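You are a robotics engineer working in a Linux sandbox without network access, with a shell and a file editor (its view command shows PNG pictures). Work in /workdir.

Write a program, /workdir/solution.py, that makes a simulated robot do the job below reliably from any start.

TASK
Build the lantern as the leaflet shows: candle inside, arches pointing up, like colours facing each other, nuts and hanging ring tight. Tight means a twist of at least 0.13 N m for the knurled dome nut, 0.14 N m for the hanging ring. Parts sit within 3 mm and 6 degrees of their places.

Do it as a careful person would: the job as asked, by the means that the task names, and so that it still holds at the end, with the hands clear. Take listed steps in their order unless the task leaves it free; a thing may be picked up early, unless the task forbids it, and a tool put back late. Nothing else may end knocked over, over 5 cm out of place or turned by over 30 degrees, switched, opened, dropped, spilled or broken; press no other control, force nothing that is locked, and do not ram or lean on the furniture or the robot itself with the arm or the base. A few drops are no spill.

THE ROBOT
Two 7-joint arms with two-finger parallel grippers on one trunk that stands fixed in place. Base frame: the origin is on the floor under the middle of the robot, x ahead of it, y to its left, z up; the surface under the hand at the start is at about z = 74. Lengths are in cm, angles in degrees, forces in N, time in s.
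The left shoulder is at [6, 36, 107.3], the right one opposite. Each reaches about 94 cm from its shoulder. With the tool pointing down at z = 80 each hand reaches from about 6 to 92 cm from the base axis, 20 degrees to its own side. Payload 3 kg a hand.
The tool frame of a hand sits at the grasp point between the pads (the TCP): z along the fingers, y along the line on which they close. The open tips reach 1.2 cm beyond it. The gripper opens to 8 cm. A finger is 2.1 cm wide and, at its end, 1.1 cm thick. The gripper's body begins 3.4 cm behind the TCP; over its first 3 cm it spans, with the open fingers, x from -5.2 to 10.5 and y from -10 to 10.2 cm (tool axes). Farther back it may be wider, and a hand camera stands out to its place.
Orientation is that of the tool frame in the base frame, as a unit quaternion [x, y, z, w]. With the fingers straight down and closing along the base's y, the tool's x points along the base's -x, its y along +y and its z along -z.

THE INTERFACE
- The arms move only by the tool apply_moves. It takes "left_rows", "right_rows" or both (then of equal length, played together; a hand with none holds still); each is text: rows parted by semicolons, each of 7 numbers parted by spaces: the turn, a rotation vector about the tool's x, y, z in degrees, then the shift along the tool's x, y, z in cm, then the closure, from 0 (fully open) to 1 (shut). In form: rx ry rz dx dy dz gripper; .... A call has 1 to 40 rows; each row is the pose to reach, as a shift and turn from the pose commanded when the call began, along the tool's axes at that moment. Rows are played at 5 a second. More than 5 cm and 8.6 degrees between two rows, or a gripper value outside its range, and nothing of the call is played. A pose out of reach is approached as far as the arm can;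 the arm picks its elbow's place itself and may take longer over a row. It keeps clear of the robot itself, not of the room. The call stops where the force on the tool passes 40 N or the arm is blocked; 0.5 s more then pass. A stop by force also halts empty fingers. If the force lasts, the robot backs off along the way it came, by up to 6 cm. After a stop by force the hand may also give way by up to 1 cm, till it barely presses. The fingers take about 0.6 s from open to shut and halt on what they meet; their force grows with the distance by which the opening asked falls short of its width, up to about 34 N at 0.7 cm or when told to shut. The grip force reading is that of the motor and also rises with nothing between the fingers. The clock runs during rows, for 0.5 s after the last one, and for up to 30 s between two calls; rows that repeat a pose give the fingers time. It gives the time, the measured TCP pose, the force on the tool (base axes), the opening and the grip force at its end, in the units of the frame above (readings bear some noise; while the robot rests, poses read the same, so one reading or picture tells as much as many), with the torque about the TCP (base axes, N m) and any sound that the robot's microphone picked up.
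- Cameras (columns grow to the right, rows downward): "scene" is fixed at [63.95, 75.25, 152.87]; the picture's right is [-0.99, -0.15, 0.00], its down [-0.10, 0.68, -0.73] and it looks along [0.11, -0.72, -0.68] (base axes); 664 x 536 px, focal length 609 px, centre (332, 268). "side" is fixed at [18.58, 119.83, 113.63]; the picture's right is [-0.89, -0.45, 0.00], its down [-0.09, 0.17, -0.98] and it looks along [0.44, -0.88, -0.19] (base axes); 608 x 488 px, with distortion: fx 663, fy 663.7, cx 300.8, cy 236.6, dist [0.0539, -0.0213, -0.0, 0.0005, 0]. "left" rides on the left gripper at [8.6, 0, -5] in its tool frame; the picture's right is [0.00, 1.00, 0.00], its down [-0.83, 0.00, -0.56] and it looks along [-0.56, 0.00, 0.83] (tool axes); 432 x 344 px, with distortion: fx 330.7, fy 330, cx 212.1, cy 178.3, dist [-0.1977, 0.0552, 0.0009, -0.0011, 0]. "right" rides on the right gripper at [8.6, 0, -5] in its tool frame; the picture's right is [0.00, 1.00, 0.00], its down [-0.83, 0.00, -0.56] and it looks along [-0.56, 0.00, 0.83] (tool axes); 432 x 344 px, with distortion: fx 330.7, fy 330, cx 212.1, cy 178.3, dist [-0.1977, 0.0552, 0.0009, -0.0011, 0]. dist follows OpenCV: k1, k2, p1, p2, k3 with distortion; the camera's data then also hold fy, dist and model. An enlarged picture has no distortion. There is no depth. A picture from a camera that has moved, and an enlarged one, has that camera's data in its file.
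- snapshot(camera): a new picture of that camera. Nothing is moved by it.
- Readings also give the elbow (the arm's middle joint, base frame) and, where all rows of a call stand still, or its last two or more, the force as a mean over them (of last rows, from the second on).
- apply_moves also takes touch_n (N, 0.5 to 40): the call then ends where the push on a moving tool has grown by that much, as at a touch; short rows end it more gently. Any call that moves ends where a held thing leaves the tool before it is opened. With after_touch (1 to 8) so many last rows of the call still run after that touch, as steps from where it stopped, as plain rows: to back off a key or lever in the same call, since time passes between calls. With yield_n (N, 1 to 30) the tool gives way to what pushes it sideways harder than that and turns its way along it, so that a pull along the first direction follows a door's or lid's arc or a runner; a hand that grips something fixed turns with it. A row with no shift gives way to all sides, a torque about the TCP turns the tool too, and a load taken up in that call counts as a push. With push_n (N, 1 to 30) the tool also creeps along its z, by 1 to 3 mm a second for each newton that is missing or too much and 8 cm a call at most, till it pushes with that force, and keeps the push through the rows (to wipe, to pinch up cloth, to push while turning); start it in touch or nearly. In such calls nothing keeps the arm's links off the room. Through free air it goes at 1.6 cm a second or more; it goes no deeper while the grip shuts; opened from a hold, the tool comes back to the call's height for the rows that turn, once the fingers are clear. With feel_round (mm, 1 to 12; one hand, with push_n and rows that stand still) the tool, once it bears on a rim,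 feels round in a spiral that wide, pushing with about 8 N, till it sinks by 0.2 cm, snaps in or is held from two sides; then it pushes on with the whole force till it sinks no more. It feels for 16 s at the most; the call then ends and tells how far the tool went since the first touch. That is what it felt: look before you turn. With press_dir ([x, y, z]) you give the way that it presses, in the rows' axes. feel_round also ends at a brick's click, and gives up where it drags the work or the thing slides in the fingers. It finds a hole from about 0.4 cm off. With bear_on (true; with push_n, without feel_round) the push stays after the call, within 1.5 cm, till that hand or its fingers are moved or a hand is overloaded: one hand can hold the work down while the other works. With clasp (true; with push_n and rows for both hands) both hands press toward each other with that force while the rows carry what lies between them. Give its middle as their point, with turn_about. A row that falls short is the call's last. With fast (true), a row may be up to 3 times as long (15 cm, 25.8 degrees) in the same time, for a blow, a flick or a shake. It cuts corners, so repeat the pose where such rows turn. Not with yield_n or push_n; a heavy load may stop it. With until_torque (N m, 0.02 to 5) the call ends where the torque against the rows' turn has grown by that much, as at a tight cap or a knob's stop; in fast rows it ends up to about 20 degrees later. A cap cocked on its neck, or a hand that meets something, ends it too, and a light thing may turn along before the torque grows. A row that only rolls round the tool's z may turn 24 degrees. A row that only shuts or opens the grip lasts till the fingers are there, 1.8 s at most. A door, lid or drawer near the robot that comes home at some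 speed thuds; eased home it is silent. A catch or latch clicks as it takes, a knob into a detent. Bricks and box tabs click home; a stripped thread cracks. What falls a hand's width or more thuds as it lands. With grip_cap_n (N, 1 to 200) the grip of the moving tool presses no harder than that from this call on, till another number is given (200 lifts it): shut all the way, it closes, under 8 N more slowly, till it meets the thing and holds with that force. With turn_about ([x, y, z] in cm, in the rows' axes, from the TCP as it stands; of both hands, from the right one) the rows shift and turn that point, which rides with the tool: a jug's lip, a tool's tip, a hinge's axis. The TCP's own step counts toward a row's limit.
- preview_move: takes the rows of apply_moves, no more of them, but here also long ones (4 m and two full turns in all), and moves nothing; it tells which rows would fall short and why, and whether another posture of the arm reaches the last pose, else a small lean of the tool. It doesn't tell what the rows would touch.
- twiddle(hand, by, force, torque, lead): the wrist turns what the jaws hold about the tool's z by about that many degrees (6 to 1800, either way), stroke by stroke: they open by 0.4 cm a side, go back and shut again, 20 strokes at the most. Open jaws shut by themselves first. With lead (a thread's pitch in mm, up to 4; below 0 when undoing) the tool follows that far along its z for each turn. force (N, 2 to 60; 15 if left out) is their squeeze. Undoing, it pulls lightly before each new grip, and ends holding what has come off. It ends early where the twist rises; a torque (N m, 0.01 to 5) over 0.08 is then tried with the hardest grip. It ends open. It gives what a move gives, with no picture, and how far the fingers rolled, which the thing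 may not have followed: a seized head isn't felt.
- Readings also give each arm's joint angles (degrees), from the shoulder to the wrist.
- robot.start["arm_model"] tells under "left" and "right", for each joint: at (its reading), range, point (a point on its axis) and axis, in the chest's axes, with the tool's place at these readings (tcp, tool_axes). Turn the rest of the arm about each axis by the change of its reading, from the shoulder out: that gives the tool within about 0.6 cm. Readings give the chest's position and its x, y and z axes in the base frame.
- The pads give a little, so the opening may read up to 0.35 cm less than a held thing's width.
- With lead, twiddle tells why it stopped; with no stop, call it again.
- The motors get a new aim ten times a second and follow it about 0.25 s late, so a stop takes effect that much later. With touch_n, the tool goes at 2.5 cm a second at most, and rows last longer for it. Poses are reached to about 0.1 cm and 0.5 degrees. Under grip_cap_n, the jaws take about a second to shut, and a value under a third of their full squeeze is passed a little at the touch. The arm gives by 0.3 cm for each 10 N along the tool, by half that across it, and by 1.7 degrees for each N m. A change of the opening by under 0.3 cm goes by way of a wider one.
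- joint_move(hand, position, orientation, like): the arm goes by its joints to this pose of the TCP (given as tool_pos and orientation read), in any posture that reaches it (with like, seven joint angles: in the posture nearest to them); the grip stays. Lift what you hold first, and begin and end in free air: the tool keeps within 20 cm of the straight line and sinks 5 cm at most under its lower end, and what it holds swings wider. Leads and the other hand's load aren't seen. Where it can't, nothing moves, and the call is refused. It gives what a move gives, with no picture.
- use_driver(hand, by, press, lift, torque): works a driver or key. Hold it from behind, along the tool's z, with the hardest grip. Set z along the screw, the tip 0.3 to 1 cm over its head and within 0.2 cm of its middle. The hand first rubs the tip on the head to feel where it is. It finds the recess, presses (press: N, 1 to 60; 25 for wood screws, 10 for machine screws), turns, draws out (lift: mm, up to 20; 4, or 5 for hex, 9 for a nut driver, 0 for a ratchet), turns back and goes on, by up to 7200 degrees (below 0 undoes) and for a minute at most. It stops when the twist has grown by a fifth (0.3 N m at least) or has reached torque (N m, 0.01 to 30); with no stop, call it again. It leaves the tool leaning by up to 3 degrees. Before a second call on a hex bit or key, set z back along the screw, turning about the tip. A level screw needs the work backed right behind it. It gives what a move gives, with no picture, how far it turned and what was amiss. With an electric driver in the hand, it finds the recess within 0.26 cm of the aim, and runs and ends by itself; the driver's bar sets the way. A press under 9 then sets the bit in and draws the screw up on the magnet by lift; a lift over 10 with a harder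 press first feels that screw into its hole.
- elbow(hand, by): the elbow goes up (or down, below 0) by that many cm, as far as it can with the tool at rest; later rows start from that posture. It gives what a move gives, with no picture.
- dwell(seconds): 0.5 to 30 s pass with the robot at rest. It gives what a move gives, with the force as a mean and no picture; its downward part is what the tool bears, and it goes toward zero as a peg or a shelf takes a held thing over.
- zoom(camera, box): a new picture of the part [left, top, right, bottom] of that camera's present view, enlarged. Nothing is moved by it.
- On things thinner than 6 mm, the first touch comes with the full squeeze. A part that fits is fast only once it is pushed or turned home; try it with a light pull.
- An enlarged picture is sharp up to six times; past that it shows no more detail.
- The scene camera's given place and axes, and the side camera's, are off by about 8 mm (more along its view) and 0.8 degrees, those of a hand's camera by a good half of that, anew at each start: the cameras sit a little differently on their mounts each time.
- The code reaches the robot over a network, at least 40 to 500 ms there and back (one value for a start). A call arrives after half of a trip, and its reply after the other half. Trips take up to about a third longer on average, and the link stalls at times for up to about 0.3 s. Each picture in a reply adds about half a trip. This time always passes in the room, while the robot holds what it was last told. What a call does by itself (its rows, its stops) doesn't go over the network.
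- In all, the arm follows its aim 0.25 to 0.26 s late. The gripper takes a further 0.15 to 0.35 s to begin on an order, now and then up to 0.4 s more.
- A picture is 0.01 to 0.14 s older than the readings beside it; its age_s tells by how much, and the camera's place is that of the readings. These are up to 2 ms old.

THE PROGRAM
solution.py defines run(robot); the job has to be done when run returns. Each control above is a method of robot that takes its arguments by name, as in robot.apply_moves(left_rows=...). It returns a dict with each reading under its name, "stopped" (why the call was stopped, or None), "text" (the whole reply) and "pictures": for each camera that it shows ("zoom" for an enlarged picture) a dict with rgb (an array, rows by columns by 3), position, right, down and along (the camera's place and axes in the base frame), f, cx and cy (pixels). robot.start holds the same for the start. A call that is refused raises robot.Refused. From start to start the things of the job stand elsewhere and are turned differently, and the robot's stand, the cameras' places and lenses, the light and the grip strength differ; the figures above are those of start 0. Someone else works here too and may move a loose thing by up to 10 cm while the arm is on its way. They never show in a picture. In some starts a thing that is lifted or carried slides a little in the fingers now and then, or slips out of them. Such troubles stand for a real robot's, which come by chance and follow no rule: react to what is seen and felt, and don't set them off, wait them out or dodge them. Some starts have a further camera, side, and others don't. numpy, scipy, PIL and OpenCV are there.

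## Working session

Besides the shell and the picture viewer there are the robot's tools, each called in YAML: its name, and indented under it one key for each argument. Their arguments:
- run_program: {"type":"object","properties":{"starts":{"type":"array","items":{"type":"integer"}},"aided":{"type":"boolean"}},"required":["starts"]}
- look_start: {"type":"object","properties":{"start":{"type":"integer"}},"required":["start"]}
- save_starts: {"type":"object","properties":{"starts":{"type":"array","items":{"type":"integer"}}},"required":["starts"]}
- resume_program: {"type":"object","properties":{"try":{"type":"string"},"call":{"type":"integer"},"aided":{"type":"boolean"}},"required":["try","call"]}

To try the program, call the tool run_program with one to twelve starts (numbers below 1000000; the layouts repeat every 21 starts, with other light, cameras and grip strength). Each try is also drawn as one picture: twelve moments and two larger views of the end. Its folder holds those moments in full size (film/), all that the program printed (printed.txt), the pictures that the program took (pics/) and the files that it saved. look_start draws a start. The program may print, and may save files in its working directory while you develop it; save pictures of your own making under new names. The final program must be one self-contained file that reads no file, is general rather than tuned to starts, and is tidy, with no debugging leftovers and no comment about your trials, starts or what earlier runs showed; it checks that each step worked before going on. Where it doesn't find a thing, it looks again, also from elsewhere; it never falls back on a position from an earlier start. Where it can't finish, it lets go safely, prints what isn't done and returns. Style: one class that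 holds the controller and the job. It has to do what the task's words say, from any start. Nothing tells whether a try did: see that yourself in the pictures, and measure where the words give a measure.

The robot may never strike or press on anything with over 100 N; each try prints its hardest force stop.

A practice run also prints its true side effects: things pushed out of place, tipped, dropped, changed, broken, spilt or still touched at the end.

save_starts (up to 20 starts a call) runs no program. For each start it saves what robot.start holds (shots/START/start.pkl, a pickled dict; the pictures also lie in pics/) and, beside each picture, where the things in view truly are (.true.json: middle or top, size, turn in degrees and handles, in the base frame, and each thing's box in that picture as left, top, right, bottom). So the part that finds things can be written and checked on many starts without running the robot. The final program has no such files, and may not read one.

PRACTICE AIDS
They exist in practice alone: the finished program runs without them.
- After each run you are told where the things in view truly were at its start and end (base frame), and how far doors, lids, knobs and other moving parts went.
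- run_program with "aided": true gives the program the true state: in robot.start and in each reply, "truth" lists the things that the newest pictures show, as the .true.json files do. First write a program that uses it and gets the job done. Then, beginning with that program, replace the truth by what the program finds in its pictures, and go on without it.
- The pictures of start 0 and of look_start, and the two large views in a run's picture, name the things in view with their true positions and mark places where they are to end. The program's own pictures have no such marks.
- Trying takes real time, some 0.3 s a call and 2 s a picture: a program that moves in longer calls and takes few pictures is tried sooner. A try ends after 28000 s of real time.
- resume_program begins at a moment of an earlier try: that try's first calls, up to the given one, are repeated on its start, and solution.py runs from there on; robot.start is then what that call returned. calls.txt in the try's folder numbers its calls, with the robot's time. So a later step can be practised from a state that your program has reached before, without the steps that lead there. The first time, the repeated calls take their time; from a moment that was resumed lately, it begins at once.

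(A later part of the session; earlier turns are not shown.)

```bash
cd /workdir && cat src/b_shapes.py; cat mock.py; cat dev_tail.py; cat mk.py; cat ed.py kk.py
```

```text
# ---------------------------------------------------------------- the things
# A thing has a kind, a pose and parts: things that sit on it, with poses relative to it.
# Its solids are rows of [x, y, half length, half width, rounding, bottom, top].
# Its outline is an array of [point, tangent] pairs on the edges that show from a given eye.

PLATE, PILLAR, ROD_TIP, STUD_TIP = 1.6, 10.5, 13.3, 17.1  # heights in the lantern
RODS = [np.array(xy) for xy in ((4.2, 4.2), (-4.2, 4.2), (-4.2, -4.2), (4.2, -4.2))]
PEGS = (-7.8, -2.6, 2.6, 7.8)
SLOTS = (-7.2, -2.4, 2.4, 7.2)


def kind_of(solids, period=0, core=None, width=None, grip=None, squeeze=200, rests=(0,)):
    """period: the turn after which it looks the same, 0 if round. core: radius and height of a
    disc that it covers. width, grip, squeeze: across the fingers, their height on it, their force.
    rests: the leans at which it can rest on the table."""
    return SimpleNamespace(solids=np.array(solids, float), period=period, core=core,
                           width=width, grip=grip, squeeze=squeeze, rests=rests)


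KINDS = {
    "base": kind_of([[0, 0, 5.76, 5.76, 0, 0, PLATE]]
                    + [[*rod, 0, 0, 0.22, 0, ROD_TIP] for rod in RODS], 90, (4.0, PLATE)),
    "roof": kind_of([[0, 0, 5.57, 5.57, 0, 0, 0.3], [0, 0, 0, 0, 2.9, 0, 2.6],
                     [0, 0, 0, 0, 1.2, 0, 5.0]], 90, (4.0, 0.3), 2.4, 3.9),
    "pillar board": kind_of([[0, 0, 11.0, 3.05, 0, 0, 1.4]]
                            + [[x, 0, 0, 0, 0.25, 0, 11.0] for x in PEGS], 180, (2.0, 1.4)),
    "panel rack": kind_of([[0, 0, 4.35, 9.55, 0, 0, 0.8], [0, 0, 4.35, 8.3, 0, 0, 3.0]],
                          180, (3.0, 0.8)),
    "cup": kind_of([[0, 0, 0, 0, 2.1, 0, 2.05]], 0, (1.2, 2.0), 4.2, 2.65, 14, (0, 83, 180)),
    "candle": kind_of([[0, 0, 0, 0, 1.35, 0, 5.0]], 0, (0.8, 5.0), 2.7, 5.0, 16, (0, 90)),
    "ring": kind_of([[0, 0, 0.7, 0, 1.08, 0, 4.6]], 180, (0.2, 1.2), 0.56, 3.5, 200, (0, 104)),
    "nut": kind_of([[0, 0, 0, 0, 0.9, 0, 2.0]], 0, (0.3, 1.2), 1.8, 1.45, 200, (0, 88)),
    "pillar": kind_of([[0, 0, 0.9, 0.9, 0, 0, PILLAR]], 90, None, 1.8, 9.0, 200, (0, 90)),
    "panel": kind_of([[0, 0, 3.65, 0.15, 0, 0, 10.4]], 180, None, 0.3, 9.0, 200, (90,)),
    "rod": kind_of([[0, 0, 0, 0, 0.22, 0, ROD_TIP]], 0, None, 0.43, 11.3),
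}


def thing_of(kind, pose=np.zeros(6), parts=(), red=None):
    """home, seat: where it was taken from, and where in the lantern it is meant to go.
    jaw: the opening that frees it. fast: False while it is loose on its thread."""
    return SimpleNamespace(identity=object(), kind=kind, pose=pose, parts=list(parts), red=red,
                           home=None, seat=None, jaw=None, fast=True)


def solids(thing):
    rows = [KINDS[thing.kind].solids]
    for part in thing.parts:
        own = solids(part) + [*part.pose[:2], 0, 0, 0, part.pose[2], part.pose[2]]
        rows.append(own[:, [0, 1, 3, 2, 4, 5, 6]] if abs(wrap(part.pose[3], 180)) > 45 else own)
    return np.vstack(rows)


def extent(thing):
    first = KINDS[thing.kind].solids[0]
    return norm(first[2:4]) + first[4]


def height_of(thing):
    return solids(thing)[:, 6].max()


def middle_of(thing, pose):
    return backed(pose, height_of(thing) / 2)[:3]


def on_seat(thing, pose, seat):
    """Whether a measured pose is that of a seat. The pillars hide where a panel ends."""
    error = relative(seat, pose)
    return norm(error[:3] * [0.3 if thing.kind == "panel" else 1, 1, 1]) < 0.3 and norm(error[4:]) < 4


def line(start, end, count):
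    way = np.subtract(end, start)
    edges = np.empty((count, 2, 3))
    edges[:, 0] = start + way * (np.arange(count)[:, None] + 0.5) / count
    edges[:, 1] = way / norm(way)
    return edges


def arc(centre, radius, count, middle=0.0, half=180.0):
    c, s = along(middle + half * ((2 * np.arange(count) + 1) / count - 1))
    return np.stack([centre + radius * np.c_[c, s, 0 * c], np.c_[-s, c, 0 * c]], 1)


def flanks(xy, radius, low, high, eye, count):
    """The two sides of an upright cylinder, unless it is seen from nearly straight above."""
    offset = eye[:2] - xy
    if norm(offset) < radius + 0.1 * (eye[2] - high):
        return np.zeros((0, 2, 3))
    half = np.degrees(np.arccos(min(1.0, radius / norm(offset))))
    feet = [xy + radius * along(heading(offset) + side * half) for side in (1, -1)]
    return np.vstack([line([*foot, low], [*foot, high], count) for foot in feet])


def rim(radius, z, eye, count, facing):
    """The end of a cylinder: all of it if it faces the eye, else its near side."""
    return arc([0, 0, z], radius, *((count,) if facing else (count // 2, heading(eye), 60)))


def dome(centre, radius, eye, count):
    """The outline of the upper part of a ball."""
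    way = (eye - centre) / norm(eye - centre)
    side = np.append(along(heading(way) - 90), 0)
    c, s = along(np.linspace(20, 160, count))[:, :, None]
    up = np.cross(side, way)
    return np.stack([centre + radius * (c * side + s * up), c * up - s * side], 1)


def oblong(half_x, half_y, z, count, corner):
    x, y = half_x - corner, half_y - corner
    return np.vstack([line([s * half_x, -y, z], [s * half_x, y, z], count) for s in (1, -1)]
                     + [line([-x, s * half_y, z], [x, s * half_y, z], count) for s in (1, -1)])


def placed(edges, pose):
    edges = edges @ attitude(pose).T
    edges[:, 0] += pose[:3]
    return edges


def fourfold(edges):
    return np.vstack([placed(edges, make_pose((0, 0), 0, 90 * k)) for k in range(4)])


PILLAR_TOP = fourfold(np.vstack(
    [line([0.9, 0.3 * s, PILLAR], [0.9, 0.8 * s, PILLAR], 4) for s in (1, -1)]
    + [line([0.55, 0.215 * s, PILLAR], [0.85, 0.215 * s, PILLAR], 2) for s in (1, -1)]
    + [line([0.495, -0.15, PILLAR], [0.495, 0.15, PILLAR], 2)]))
PILLAR_SIDES = fourfold(np.vstack(
    [line([0.9, y, 0.3], [0.9, y, PILLAR - 0.3], 12) for y in (0.9, 0.215, -0.215)]
    + [line([0.9, 0.3 * s, 0], [0.9, 0.8 * s, 0], 7) for s in (1, -1)]))
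PANEL_TOP = np.vstack([line([-3.5, 0.15 * s, 10.4], [3.5, 0.15 * s, 10.4], 14) for s in (1, -1)]
                      + [line([3.65 * s, -0.08, 10.4], [3.65 * s, 0.08, 10.4], 4) for s in (1, -1)])
PANEL_ENDS = np.vstack([line([x, y, 0.5], [x, y, 10.1], 20)
                        for x, y in product((3.65, -3.65), (0.15, -0.15))]
                       + [line([x, -0.08, 0.05], [x, 0.08, 0.05], 6) for x in (3.6, -3.6)])


ARCH = [(0, 9.05), (1.7, 7.0), (2.0, 6.0), (2.0, 1.5), (0, 1.5)]
PANEL_FACE = np.vstack([line([s * x0, 0.16, z0], [s * x1, 0.16, z1], count) for s in (1, -1)
                        for (x0, z0), (x1, z1), count in zip(ARCH, ARCH[1:], (10, 2, 6, 6))]
                       + [line([-3.5, 0.15, 0], [3.5, 0.15, 0], 14)])


def own_edges(kind, eye, whole):
    """The edges of a kind; without `whole` just those that show where it stands among others."""
    middle, below = np.zeros(2), eye[2] < 0
    if kind == "base":
        return ([oblong(5.76, 5.76, PLATE, 24, 1.0), arc([0, 0, 2.0], 2.25, 16)]
                + [flanks(rod, 0.216, 4.0, 12.0, eye, 9) for rod in RODS]
                + [flanks(rod, 0.216, 12.5, 13.1, eye, 3) for rod in RODS])
    if kind == "roof":
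        return [oblong(5.57, 5.57, 0.3, 24, 0.8), fourfold(arc([*RODS[0], 0.3], 0.305, 10 * whole))]
    if kind == "pillar board":
        return [oblong(11.0, 3.05, 1.4, 45, 0.2)]
    if kind == "panel rack":
        return [oblong(4.35, 9.55, 0.8, 24, 0.2)]
    if kind == "cup":
        return [rim(2.085, 2.06, eye, 48, eye[2] > 2), rim(1.82, 0.05, eye, 40 * whole, below)]
    if kind == "candle":
        return [rim(1.34, 4.98, eye, 32, eye[2] > 5), rim(1.34, 0.03, eye, 32 * whole, below),
                flanks(middle, 1.34, 0.4 if whole else 2.4, 4.7, eye, 12 if whole else 8),
                flanks(middle, 0.07, 5.1, 5.6, eye, 5 * whole)]
    if kind == "pillar":
        return [PILLAR_TOP, PILLAR_SIDES][:1 + whole]
    if kind == "panel":
        face_on = whole and abs(eye[1]) > 0.3 * norm(eye - [0, 0, 5])
        return [PANEL_TOP, PANEL_ENDS, PANEL_FACE * [1, np.sign(eye[1]), 1]][:1 + whole + face_on]
    if kind == "nut":
        return [dome(np.array([0, 0, 1.02]), 0.87, eye, 16), rim(0.87, 1.08, eye, 24, False),
                flanks(middle, 0.87, 0.15, 1.0, eye, 6), rim(0.8, 0.03, eye, 24 * whole, below)]
    c, s = along(np.linspace(-40, 220, 22))  # the ring: both outlines of its hoop, and its foot
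    points, tangents = np.c_[1.49 * c, 0 * c, 2.81 + 1.49 * s], np.c_[-s, 0 * c, c]
    normals = np.cross(tangents, points - eye)
    normals *= 0.28 / norm(normals, axis=1, keepdims=True)
    return [np.stack([points + side * normals, tangents], 1) for side in (1, -1)] + [
        rim(1.08, 0.05, eye, 28, below)]


@lru_cache
def hull(kind):
    """Points all over the surface of a kind."""
    eyes = [np.append(99 * along(yaw), 2) for yaw in range(0, 360, 45)]
    points = np.vstack([edges for eye in eyes for edges in own_edges(kind, eye, True)])[:, 0]
    return points[np.unique(np.rint(points / 0.4), axis=0, return_index=True)[1]]


def resting(thing, lean, turn, roll=0):
    """The pose of a thing that touches the ground at a lean, from the spot under its middle."""
    pose = make_pose((0, 0), 0, turn + 90 + roll, lean * along(turn))
    if lean:
        pose[:3] = -np.append(middle_of(thing, pose)[:2], to_room(hull(thing.kind), pose)[:, 2].min())
    return pose


def postures(thing, propped=False):
    """The ways in which a thing may rest on the table, or lean on other things."""
    shape, poses = KINDS[thing.kind], []
    for lean in range(0, 91 if thing.kind == "pillar" else 181, 15) if propped else shape.rests:
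        if lean % 180:
            turns = np.linspace(0, 360, int(4 + (22 if propped else 44) * along(lean)[1]), endpoint=False)
            rolls = range(0, (propped and shape.period) or 1, 15 if thing.kind == "panel" else 45)
        else:
            turns, rolls = np.arange(0, shape.period or 1, min(15, 40 / extent(thing))), [0]
        poses += [resting(thing, lean, turn, roll) for turn, roll in product(turns, rolls)]
    return np.array(poses)


def unhidden(points, eye, rows):
    """Which points none of the box-shaped solids hides from the eye."""
    rows = rows[rows[:, 4] == 0]
    low = np.c_[rows[:, :2] - rows[:, 2:4], rows[:, 5]] + 0.06
    high = np.c_[rows[:, :2] + rows[:, 2:4], rows[:, 6]] - 0.06
    shares = (np.stack([low, high])[:, None] - points[:, None]) / (eye - points + 1e-9)[:, None]
    enter, leave = shares.min(0).max(2), shares.max(0).min(2)
    return ~((enter < leave) & (leave > 0)).any(1)


def outline(thing, eye, whole=False):
    edges = own_edges(thing.kind, eye, whole)
    edges += [placed(np.vstack(own_edges(part.kind, eye, False)), part.pose)
              for part in thing.parts if part.kind in ("pillar", "panel", "roof")]
    edges = np.vstack(edges)
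    return edges[unhidden(edges[:, 0], eye, solids(thing))]


"""Logic test: kinematic robot, perception replaced by the truth. mock.py START [p_drop] [seed]"""
import warnings; warnings.simplefilter('ignore')
import sys,os,json,glob,pickle,time,traceback
exec(''.join(open(f).read() for f in sorted(glob.glob('/workdir/src/*.py'))))
np.set_printoptions(precision=2,suppress=True,linewidth=170)
N=int(sys.argv[1]); P=float(sys.argv[2]) if len(sys.argv)>2 else 0; rng=np.random.default_rng([N,int(sys.argv[3]) if len(sys.argv)>3 else 0])
V=os.environ.get('V')
import re,copy
_f=sorted(f for f in glob.glob('/workdir/runs/*/state01.pkl') if int(re.search(r'start(\d+)',f)[1])%21==N and f>'/workdir/runs/024')
if not _f: sys.exit()
_s=pickle.load(open(_f[-1],'rb'))[1]; LEAF=_s['leaflet']
W=[thing_of(t.kind,at_height(t.pose,TABLE)) for t in [_s['base'],*_s['holder'].values(),*_s['loose']]]
for h in _s['holder'].values():
    for k,p in enumerate(h.parts): W.append(thing_of(p.kind,compose(h.pose,p.pose),red=None if p.kind=='pillar' else k%2==0))
def of(k): return [t for t in W if t.kind==k]
BASE=of('base')[0]
class Refused(Exception): pass
class Robot:
    Refused=Refused
    def __init__(s):
        st=pickle.load(open('/workdir/shots/%d/start.pkl'%N,'rb')); s.t=0; s.n=0; s.drops=0; s.force=False
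        s.pose={h:make_pose(st[h+'_tool_pos'],st[h+'_tool_pos'][2]) for h in SIDE}; s.w={h:8. for h in SIDE}; s.held={h:None for h in SIDE}; s.off={}; s.start=s.reply()
    def reply(s,stopped=None,text=''):
        o=dict(stopped=stopped,text=text,time_s=s.t)
        for h in SIDE:
            p=s.pose[h]; o[h+'_tool_pos']=list(p[:3]); o[h+'_orientation']=list(Rotation.from_matrix(attitude(p)@DOWN).as_quat()); o[h+'_width']=s.w[h]
            o[h+'_wrist_torque']=[0,0,.3*bool(s.held[h] and getattr(s.held[h],'turned',0)>1510)]; o[h+'_joint angles']=[0]*6+[SIDE[h]*(p[3]-azimuth(h,p))]
        return o
    def floor(s,t):
        r=relative(BASE.pose,t.pose); rod=min(norm(r[:2]-x) for x in RODS)
        if t.kind=='nut' and rod<.2: return TABLE+12.5 if getattr(t,'on',0) else TABLE+12.97
        if t.kind=='ring' and norm(r[:2])<.2: return TABLE+16.2 if getattr(t,'on',0) else TABLE+16.75
        if t.kind=='roof' and norm(r[:2])<.3: return TABLE+12.1
        if abs(r[:2]).max()<5.7 and t is not BASE: return TABLE+SEAT.get(t.kind,PLATE)
        return TABLE
    def low(s,t): return t.pose[2] if norm(t.pose[4:])<3 else to_room(hull(t.kind),t.pose)[:,2].min()
    def drop(s,t):
        lean=rng.choice([l for l in KINDS[t.kind].rests if l%180]); 
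        for _ in range(999):
            xy=t.pose[:2]+rng.normal(0,4.5,2); p=np.r_[xy,TABLE,0,0,0]+resting(t,lean,rng.uniform(0,360))
            if xy[0]>57 and gaps(to_room(hull(t.kind),p),np.vstack([LEAF]+[blocks_of(o) for o in W if o is not t])).min()>.1: break
        t.pose=p; s.drops+=1; s.last=(t.kind,p.copy(),gaps(middle_of(t,p)[None],blocks_of(BASE)[:1]).min()); print('   DROP',t.kind,p)
    def apply_moves(s,touch_n=None,until_torque=None,**kw):
        h='left' if 'left_rows' in kw else 'right'; rows=np.array([[float(x) for x in r.split()] for r in kw[h+'_rows'].split(';')])
        assert 1<=len(rows)<=40,len(rows); s.n+=1; s.t+=.9
        p0=s.pose[h]; A=attitude(p0)@DOWN; prev=np.zeros(7); text=''
        for r in rows:
            d=(Rotation.from_rotvec(prev[:3],degrees=True).inv()*Rotation.from_rotvec(r[:3],degrees=True)).as_rotvec(degrees=True)
            assert norm(r[3:6]-prev[3:6])<=5 and (norm(d)<=8.6 or (norm(d[:2])<.3 and norm(d)<=24)) and 0<=r[6]<=1,(d,r,prev); prev=r
        for r in rows:
            m=np.eye(4); m[:3,:3]=A@Rotation.from_rotvec(r[:3],degrees=True).as_matrix()@DOWN; m[:3,3]=p0[:3]+A@r[3:6]
            old=s.pose[h]; p=s.pose[h]=pose_of(m,old[3]); jaw=8*(1-r[6]); s.t+=max(.2,norm(p[:3]-old[:3])/2.5*bool(touch_n)); t=s.held[h]
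            if norm(wrist(h,p))>72.2 or roll_room(h,p)<0: print('   REACH',h,p,norm(wrist(h,p)),roll_room(h,p))
            if jaw>0 and t:
                s.held[h]=None; s.t+=.6
                if t is not BASE and t not in s.held.values() and not getattr(t,'on',0):
                    if norm(t.pose[4:])<25:
< truncated lines 285-313 >
...np.arange(-3,3.1,.5) if o.kind=='panel' else [0])]),o.pose); top=B[:,2].max()+KINDS[o.kind].width/2
                        if norm(B[:,:2]-old[:2],axis=1).min()<2 and lowest_tip(p,0)<top+.02:
                            if touch_n: p[2]+=top-lowest_tip(p,0); return s.reply('touch')
                            o.pose[:2]+=p[:2]-old[:2]
            if not t and touch_n and lowest_tip(p,s.w[h])<TABLE: p[2]+=TABLE-lowest_tip(p,s.w[h]); return s.reply('touch')
        return s.reply()
def near(thing,pose,r):
    c=[t for t in of(thing.kind) if norm(middle_of(thing_of(t.kind),t.pose)-middle_of(thing_of(t.kind),pose))<r]
    if not c: return pose,0.
    t=min(c,key=lambda t:norm(t.pose[:3]-pose[:3])); p=t.pose.copy()
    if not fallen(p): p[3]=pose[3]+(wrap(p[3]-pose[3],KINDS[t.kind].period) if KINDS[t.kind].period else 0)
    return p,.9
def search(views,thing,pose,radius,turn):
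    p,seen=near(thing,pose,radius+.8); return (pose,0.) if fallen(p) else (p,seen)
def refine(views,thing,guess,reach): return near(thing,guess,1)
def likely_poses(*a): return []
def project(v,p,m=None): return p
def sample(rgb,p):
    t=min(of('panel'),key=lambda t:norm(t.pose[:2]-p[0,3,:2])); return np.array([[[100+50*bool(t.red),120,1.]]])
L=LanternBuilder
def pic(self,point,size): R.t+=.6; R.n+=1; return SimpleNamespace(rgb=None)
L.picture=pic
def cal(self,v): self.mount[self.hand][0]=1; R.t+=15
L.calibrate=cal
def survey(self,views):
    self.leaflet=LEAF
    for k in dict.fromkeys(t.kind for t in self.lost):
        for t,w in zip([t for t in self.lost if t.kind==k],of(k)): self.found(t,w.pose.copy())
L.survey=survey
def recognise(self,views,thing,point):
    alike=[compose(w.pose,p.pose) for w in self.things() for p in w.parts if p.kind==thing.kind]+[o.pose for o in self.loose if o.kind==thing.kind]
    c=[t for t in of(thing.kind) if norm(t.pose[:2]-point[:2])<20 and all(norm(t.pose[:3]-a[:3])>1 for a in alike)]
    return (c[0].pose.copy(),.9) if c else (None,0)
L.recognise=recognise
def ins(self,doubt=1): R.t+=.6; R.n+=1
L.inspect_held=ins
L.withstands_pull=lambda self: True
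def wrapm(name):
    f=getattr(L,name)
    def g(self,*a,**k):
        print('%5.0f'%R.t,name,self.hand,*[getattr(x,'kind','') for x in a],a[1].tool if name=='grip' else '',a[1].offset if name=='grip' else ''); return f(self,*a,**k)
    setattr(L,name,g)
if V:
    for m in 'grip hand_over set_aside relocate pull_base hunt confirm slide'.split(): wrapm(m)
if os.environ.get('FORK'):
    _ins=L.insist; STEP=[0]; ONLY=os.environ.get('ONLY')
    def insist(self,step,*a):
        global rng
        STEP[0]+=1
        for k in range(int(os.environ['FORK'])):
            if STEP[0]==1 or (ONLY and ONLY!='%d.%d'%(STEP[0],k)) or (os.environ.get('STEPS') and str(STEP[0]) not in os.environ['STEPS'].split(',')): continue
            sys.stdout.flush()
            if os.fork(): os.wait(); continue
            import io
            rng=np.random.default_rng([N,STEP[0],k]); R.force=True; t=R.t; c=time.time(); so=sys.stdout
            if not ONLY: sys.stdout=io.StringIO()
            try: ok=_ins(self,step,*a)
            except Exception: ok=False; print(traceback.format_exc()[-400:])
            txt='' if ONLY else sys.stdout.getvalue(); sys.stdout=so
            if R.drops: print('RES',N,'%d.%d'%(STEP[0],k),'ok' if ok else 'FAIL',*R.last[:2],'gap %.1f'%R.last[2],'drops',R.drops,'t %.0f cpu %.0f'%(R.t-t,time.time()-c),'REACH' if 'REACH' in txt else '','' if ok else txt.strip().split('\n')[-1],flush=True)
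            if not ok: pickle.dump(({k:v for k,v in self.__dict__.items() if k not in ('robot','now')},txt),open('v/f_%d_%d.%d.pkl'%(N,STEP[0],k),'wb'))
            os._exit(0)
        if ONLY and STEP[0]>=int(ONLY.split('.')[0]): sys.exit()
        return _ins(self,step,*a)
    L.insist=insist
R=Robot(); t0=time.time(); run(R)
print('start',N,'robot s %.0f'%R.t,'calls',R.n,'cpu %.0f'%(time.time()-t0),'in place',sum(abs(relative(BASE.pose,t.pose)[:2]).max()<5 for t in W)-1,'of',len(W)-3)


# ================================================================ DEV
import pickle, time, traceback, os
np.set_printoptions(precision=2, suppress=True, linewidth=200)
LOG = open('log.txt', 'a')
G = SimpleNamespace(n=CFG.get('call', 0), t=0, depth=0, b=None, pics=0, truth=[], worst=0)
def log(*a):
    print('%4d %4.0f %s' % (G.n, G.t, ' ' * G.depth), *a, file=LOG, flush=True)
class Stop(Exception): pass
class Proxy:
    def __init__(s, r): s.r = r; s.start = r.start; s.Refused = r.Refused
    def __getattr__(s, name):
        def call(**kw):
            if G.n > CFG.get('maxn', 2500) or G.t > CFG.get('maxt', 3000): raise Stop('call guard')
            o = getattr(s.r, name)(**kw); G.n += 1; G.t = o.get('time_s', G.t)
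            if o.get('truth'): G.truth = o['truth']
            if name == 'apply_moves':
                q = o[G.b.hand + '_joint angles']
                if abs(q[0]) > 70: log('joints', G.b.hand, q, o[G.b.hand + '_tool_pos'])
                h = G.b.hand
                extra = [l for l in o['text'].split('\n') if not l.startswith(('left_', 'right_', 'chest', 'time_s', 'left joints', 'right joints'))]
                if extra or CFG.get('all'):
                    log('.', h[0], np.array(o[h + '_tool_pos']), 'F', o[h + '_ft_force'], 'T', o[h + '_wrist_torque'][2], 'w', o[h + '_width'], {k: v for k, v in kw.items() if 'rows' not in k and k != 'press_dir'}, *[e[:150] for e in extra])
            return o
        return call
def short(a):
    if isinstance(a, SimpleNamespace): return getattr(a, 'kind', 'view')
    if isinstance(a, np.ndarray): return str(a) if a.size <= 7 else 'arr'
    if isinstance(a, (list, tuple)): return '[%s]' % ' '.join(short(x) for x in a[:4])
    if isinstance(a, dict): return 'both'
    if callable(a): return 'fn'
    return '%.2f' % a if isinstance(a, float) else str(a)
def wrapm(name, after=None, show=True):
    f = getattr(LanternBuilder, name)
    def g(self, *a, **k):
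        if show: log(name, self.hand[0], *[short(x) for x in a])
        G.depth += 1
        try: r = f(self, *a, **k)
        except RuntimeError as e:
            if not getattr(e, 'said', 0): log('!!', name, e); e.said = 1
            raise
        finally: G.depth -= 1
        if after: after(self, r, *a)
        return r
    setattr(LanternBuilder, name, g)
NAMES = dict(base='lantern base', roof='roof', cup='cup', candle='candle', ring='ring', nut='nut', pillar='grooved', panel='glazed')
def truth_near(kind, point):
    c = [t for t in G.truth if NAMES.get(kind, '??') in t['name'] and (kind != 'candle' or 'cup' not in t['name'])]
    return min(c, key=lambda t: norm(np.array(t['centre']) - point[:3])) if c else None
def true_of(thing, pose):
    mid = middle_of(thing, pose); t = truth_near(thing.kind, mid)
    if not t: return ''
    return 'true d=%s z=%s dyaw=%.0f tilt=%s' % (np.array(t['centre'][:2]) - mid[:2], t['foot_top_z'][0], wrap(t['yaw'] - pose[3], KINDS[thing.kind].period or 360), t.get('tilt'))
def overlay(views, thing, pose, tag):
    ims = []
    for v in views:
        im = v.rgb[:, :, ::-1].astype(np.uint8).copy()
        for p in project(v, placed(seen_outline(v, thing, pose), pose)[:, 0]):
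            if abs(p).max() < 1e4: cv2.circle(im, (int(round(p[0])), int(round(p[1]))), 0, (255, 0, 255), -1)
        ims.append(cv2.resize(im, (int(im.shape[1] * 440 / im.shape[0]), 440)) if im.shape[0] != 440 else im)
    cv2.imwrite('o%04d_%s.jpg' % (G.n, tag.replace(' ', '')), np.hstack(ims))
def keep(views, tag, **more):
    pickle.dump(([SimpleNamespace(**dict(vars(v), fields={}, rgb=v.rgb.astype(np.uint8))) for v in views], G.truth, more,
                 {k: v for k, v in G.b.__dict__.items() if k not in ('robot', 'now')}), open('k%04d_%s.pkl' % (G.n, tag), 'wb'))
_search, _fit = search, fit
def search(views, thing, pose, radius, turn):
    r = _search(views, thing, pose, radius, turn)
    if len(views) > 1 or thing.kind != 'base' or radius < .5:
        log('~', thing.kind, r[0][:4], 'moved', (r[0] - pose)[[0, 1, 3]], 'seen %.2f' % r[1], true_of(thing, r[0]))
        if r[1] < CFG.get('draw', 0.62) or (thing.kind in ('nut', 'ring', 'roof') and r[0][2] > 80):
            overlay(views, thing, r[0], thing.kind)
            if r[0][2] > 80 or r[1] < .5: keep(views, thing.kind.replace(' ', ''), thing=thing, pose=r[0])
    return r
def fit(views, thing, guess, spread, reach=0.25, landmarks=()):
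    r = _fit(views, thing, guess, spread, reach, landmarks)
    if landmarks: log('~ mount', r[2], 'seen %.2f' % r[1])
    elif G.b.held is thing: G.heldfits.append((r, views))
    return r
G.heldfits = []
def after_inspect(b, r, *a):
    (pose, seen, _), views = max(G.heldfits, key=lambda x: x[0][1] + 0.05 * x[0][0][2]); G.heldfits = []
    log('~ held', b.held.kind, b.held.pose, 'moved', pose[[0, 1, 2, 4, 5]], 'seen %.2f' % seen, true_of(b.held, b.foot()))
    if seen < CFG.get('draw', 0.62) or a: overlay(views, b.held, pose, 'held' + b.held.kind); keep(views, 'held' + b.held.kind, thing=b.held, pose=pose)
def after_recognise(b, r, views, thing, point):
    r, seen = r
    log('~ recognised', thing.kind, r, 'seen %.2f' % seen, '' if r is None else true_of(thing, r), truth_near(thing.kind, point))
    keep(views, 'hunt' + thing.kind.replace(' ', ''), thing=thing, point=point, pose=r)
    if r is not None: overlay(views, thing, r, 'hunt' + thing.kind)
def after_locate(b, thing):
    log(' located', thing.kind, thing.pose, true_of(thing, thing.pose))
    if fallen(thing.pose): overlay(G.views[-2:], thing, thing.pose, 'loc' + thing.kind); keep(G.views[-2:], 'loc' + thing.kind, thing=thing, pose=thing.pose)
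G.views = []
def after_look(b, r, *a): G.views = G.views[-2:] + [r]
wrapm('look', after_look, False)
def after_turn(b, r, axis, *legs):
    t = truth_near('nut' if len(b.fitted('ring')) == 0 else 'ring', b.measured()) or {}
    base = truth_near('base', b.base.pose) or {}
    log(' turn', r, b.measured()[:4], 'w', b.now[b.hand + '_width'], b.now[b.hand + '_finger_force'], 'F', b.now[b.hand + '_ft_force'], 'T', b.now[b.hand + '_wrist_torque'][2], '|', t.get('centre'), t.get('yaw'), t.get('foot_top_z'), '|', base.get('centre'), base.get('yaw'))
for m in 'fit_inside make_handy fit_pillar fit_panel fit_roof fit_nut fit_ring relocate pull_base hunt feel_way_in set_aside hand_over slide'.split(): wrapm(m)
wrapm('grip', lambda b, r, thing, g: log(' gripped', r, b.measured(), 'w', b.now[b.hand + '_width'], b.now[b.hand + '_finger_force'], 'offset', g.offset))
wrapm('hover', lambda b, r, target, *a: log(' hover tool', r, 'foot miss', (b.foot() - target)[:3], b.foot()[4:]), False)
wrapm('let_go', lambda b, r: log(' let go', r.kind, r.pose), False)
wrapm('survey', lambda b, r, v: log(' missing', [t.kind for t in b.lost], 'base', b.base.pose[[0, 1, 3]], *['%s%s' % (t.kind, t.pose[:2]) for t in b.loose]), False)
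wrapm('check_holder', lambda b, r, kind: log(' holder', [bool(p.red) for p in r]), False)
wrapm('locate', lambda b, r, thing, yaw: after_locate(b, thing), False)
wrapm('inspect_held', after_inspect, False)
wrapm('recognise', after_recognise, False)
wrapm('turn', after_turn, False)
_pull = LanternBuilder.withstands_pull
def pull(self):
    pose = self.aim[self.hand]; r = _pull(self); log(' PULL', self.held.kind, r)
    if CFG.get('nopull') and not r: self.move(pose, step=.1, touch_n=4); return True
    return r
LanternBuilder.withstands_pull = pull
for m in 'confirm slide_in start_thread pick measure_lantern travel rise fetch take calibrate recover begin'.split(): wrapm(m, None, False)
_play = LanternBuilder.play
G.count = {}; G.armed = None; G.last = None
def play(self, steps, **o):
    t = self.held
    if t is not None and t is not G.last and 'chaos' in CFG:
        G.last = t; n = G.count[t.kind] = G.count.get(t.kind, 0) + 1; G.armed = G.plan.get((t.kind, n))
    if t is None: G.last = G.armed = None
    if G.armed is not None and not o:
        if G.armed < len(steps):
            k = G.armed; G.armed = None; rest = steps[k:k + 2]
            _play(self, steps[:k] + [(p, t.jaw) for p, _ in rest + rest[-1:] * 3])
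            log('CHAOS drop', t.kind, self.foot()); self.lose(t, 'was dropped for a test')
        G.armed -= len(steps)
    return _play(self, steps, **o)
LanternBuilder.play = play
_insist = LanternBuilder.insist
def insist(self, step, *a):
    if G.step >= CFG.get('stop', 99): raise Stop('stage end')
    t0 = time.process_time()
    r = _insist(self, step, *a); G.step += 1
    log('== step %d done' % G.step, r, 'cpu %.0f' % (time.process_time() - t0))
    pickle.dump((G.n, {k: v for k, v in self.__dict__.items() if k not in ('robot', 'now')}), open('state%02d.pkl' % G.step, 'wb'))
    return r
LanternBuilder.insist = insist
_steps = LanternBuilder.steps
LanternBuilder.steps = lambda self: _steps(self)[CFG.get('step', 0):]
def run(robot):
    G.b = b = LanternBuilder(Proxy(robot)); G.step = CFG.get('step', 0)
    if 'state' in CFG: b.__dict__.update(pickle.load(open(CFG['state'], 'rb'))[1])
    if 'chaos' in CFG:
        base = [t for t in robot.start['truth'] if 'base' in t['name']][0]['centre']
        G.plan = CFG['chaos'][min(CFG['chaos'], key=lambda k: norm(np.array(k) - base[:2]))]
    try:
        if 'test' in globals(): test(b)
        else: b.build()
    except Stop as e: print(e, 't=%.0f' % G.t, 'calls', G.n)
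    except Exception: log(traceback.format_exc()); print(traceback.format_exc()[-600:])
"""mk.py [final] [stop=N] [from=RUNDIR:STEP] [test=file] [key=value]"""
import sys,glob,pickle
src=''.join(open(f).read() for f in sorted(glob.glob('src/*.py')))
if sys.argv[1:]==['final']: open('solution.py','w').write(src); sys.exit()
cfg={}; extra=''
for a in sys.argv[1:]:
    k,v=a.split('=')
    if k=='from':
        d,s=v.split(':'); d=glob.glob('/workdir/runs/'+d+'*')[0]; cfg['state']='%s/state%02d.pkl'%(d,int(s)); cfg['step']=int(s); cfg['call']=pickle.load(open(cfg['state'],'rb'))[0]; print('resume',d.split('/')[-1],'call',cfg['call'])
    elif k=='test': extra=open(v).read()
    else: cfg[k]=eval(v)
open('solution.py','w').write(src+'\nCFG=%r\n'%cfg+open('dev_tail.py').read()+extra)
def sub(f,*pairs):
    import glob
    p=glob.glob('/workdir/src/%s_*.py'%f)[0] if len(f)==1 else '/workdir/'+f; s=open(p).read()
    for a,b in zip(pairs[::2],pairs[1::2]):
        assert s.count(a)==1,(f,s.count(a),a[:70]); s=s.replace(a,b)
    open(p,'w').write(s)
def between(f,a,b,new):
    import glob
    p=glob.glob('/workdir/src/%s_*.py'%f)[0] if len(f)==1 else '/workdir/'+f; s=open(p).read()
    i=s.index(a); j=s.index(b,i) if b else len(s); open(p,'w').write(s[:i]+new+s[j:])
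from vt import *
def kload(f):
    views,tr,more,st=pickle.load(open(glob.glob(f)[0],'rb'))
    for v in views: v.rgb=v.rgb.astype(np.float32)
    b=LanternBuilder.__new__(LanternBuilder); b.__dict__.update(st)
    return views,tr,SimpleNamespace(**more),b
def sload(f):
    b=LanternBuilder.__new__(LanternBuilder); b.__dict__.update(pickle.load(open(f,'rb'))[1]); return b
```

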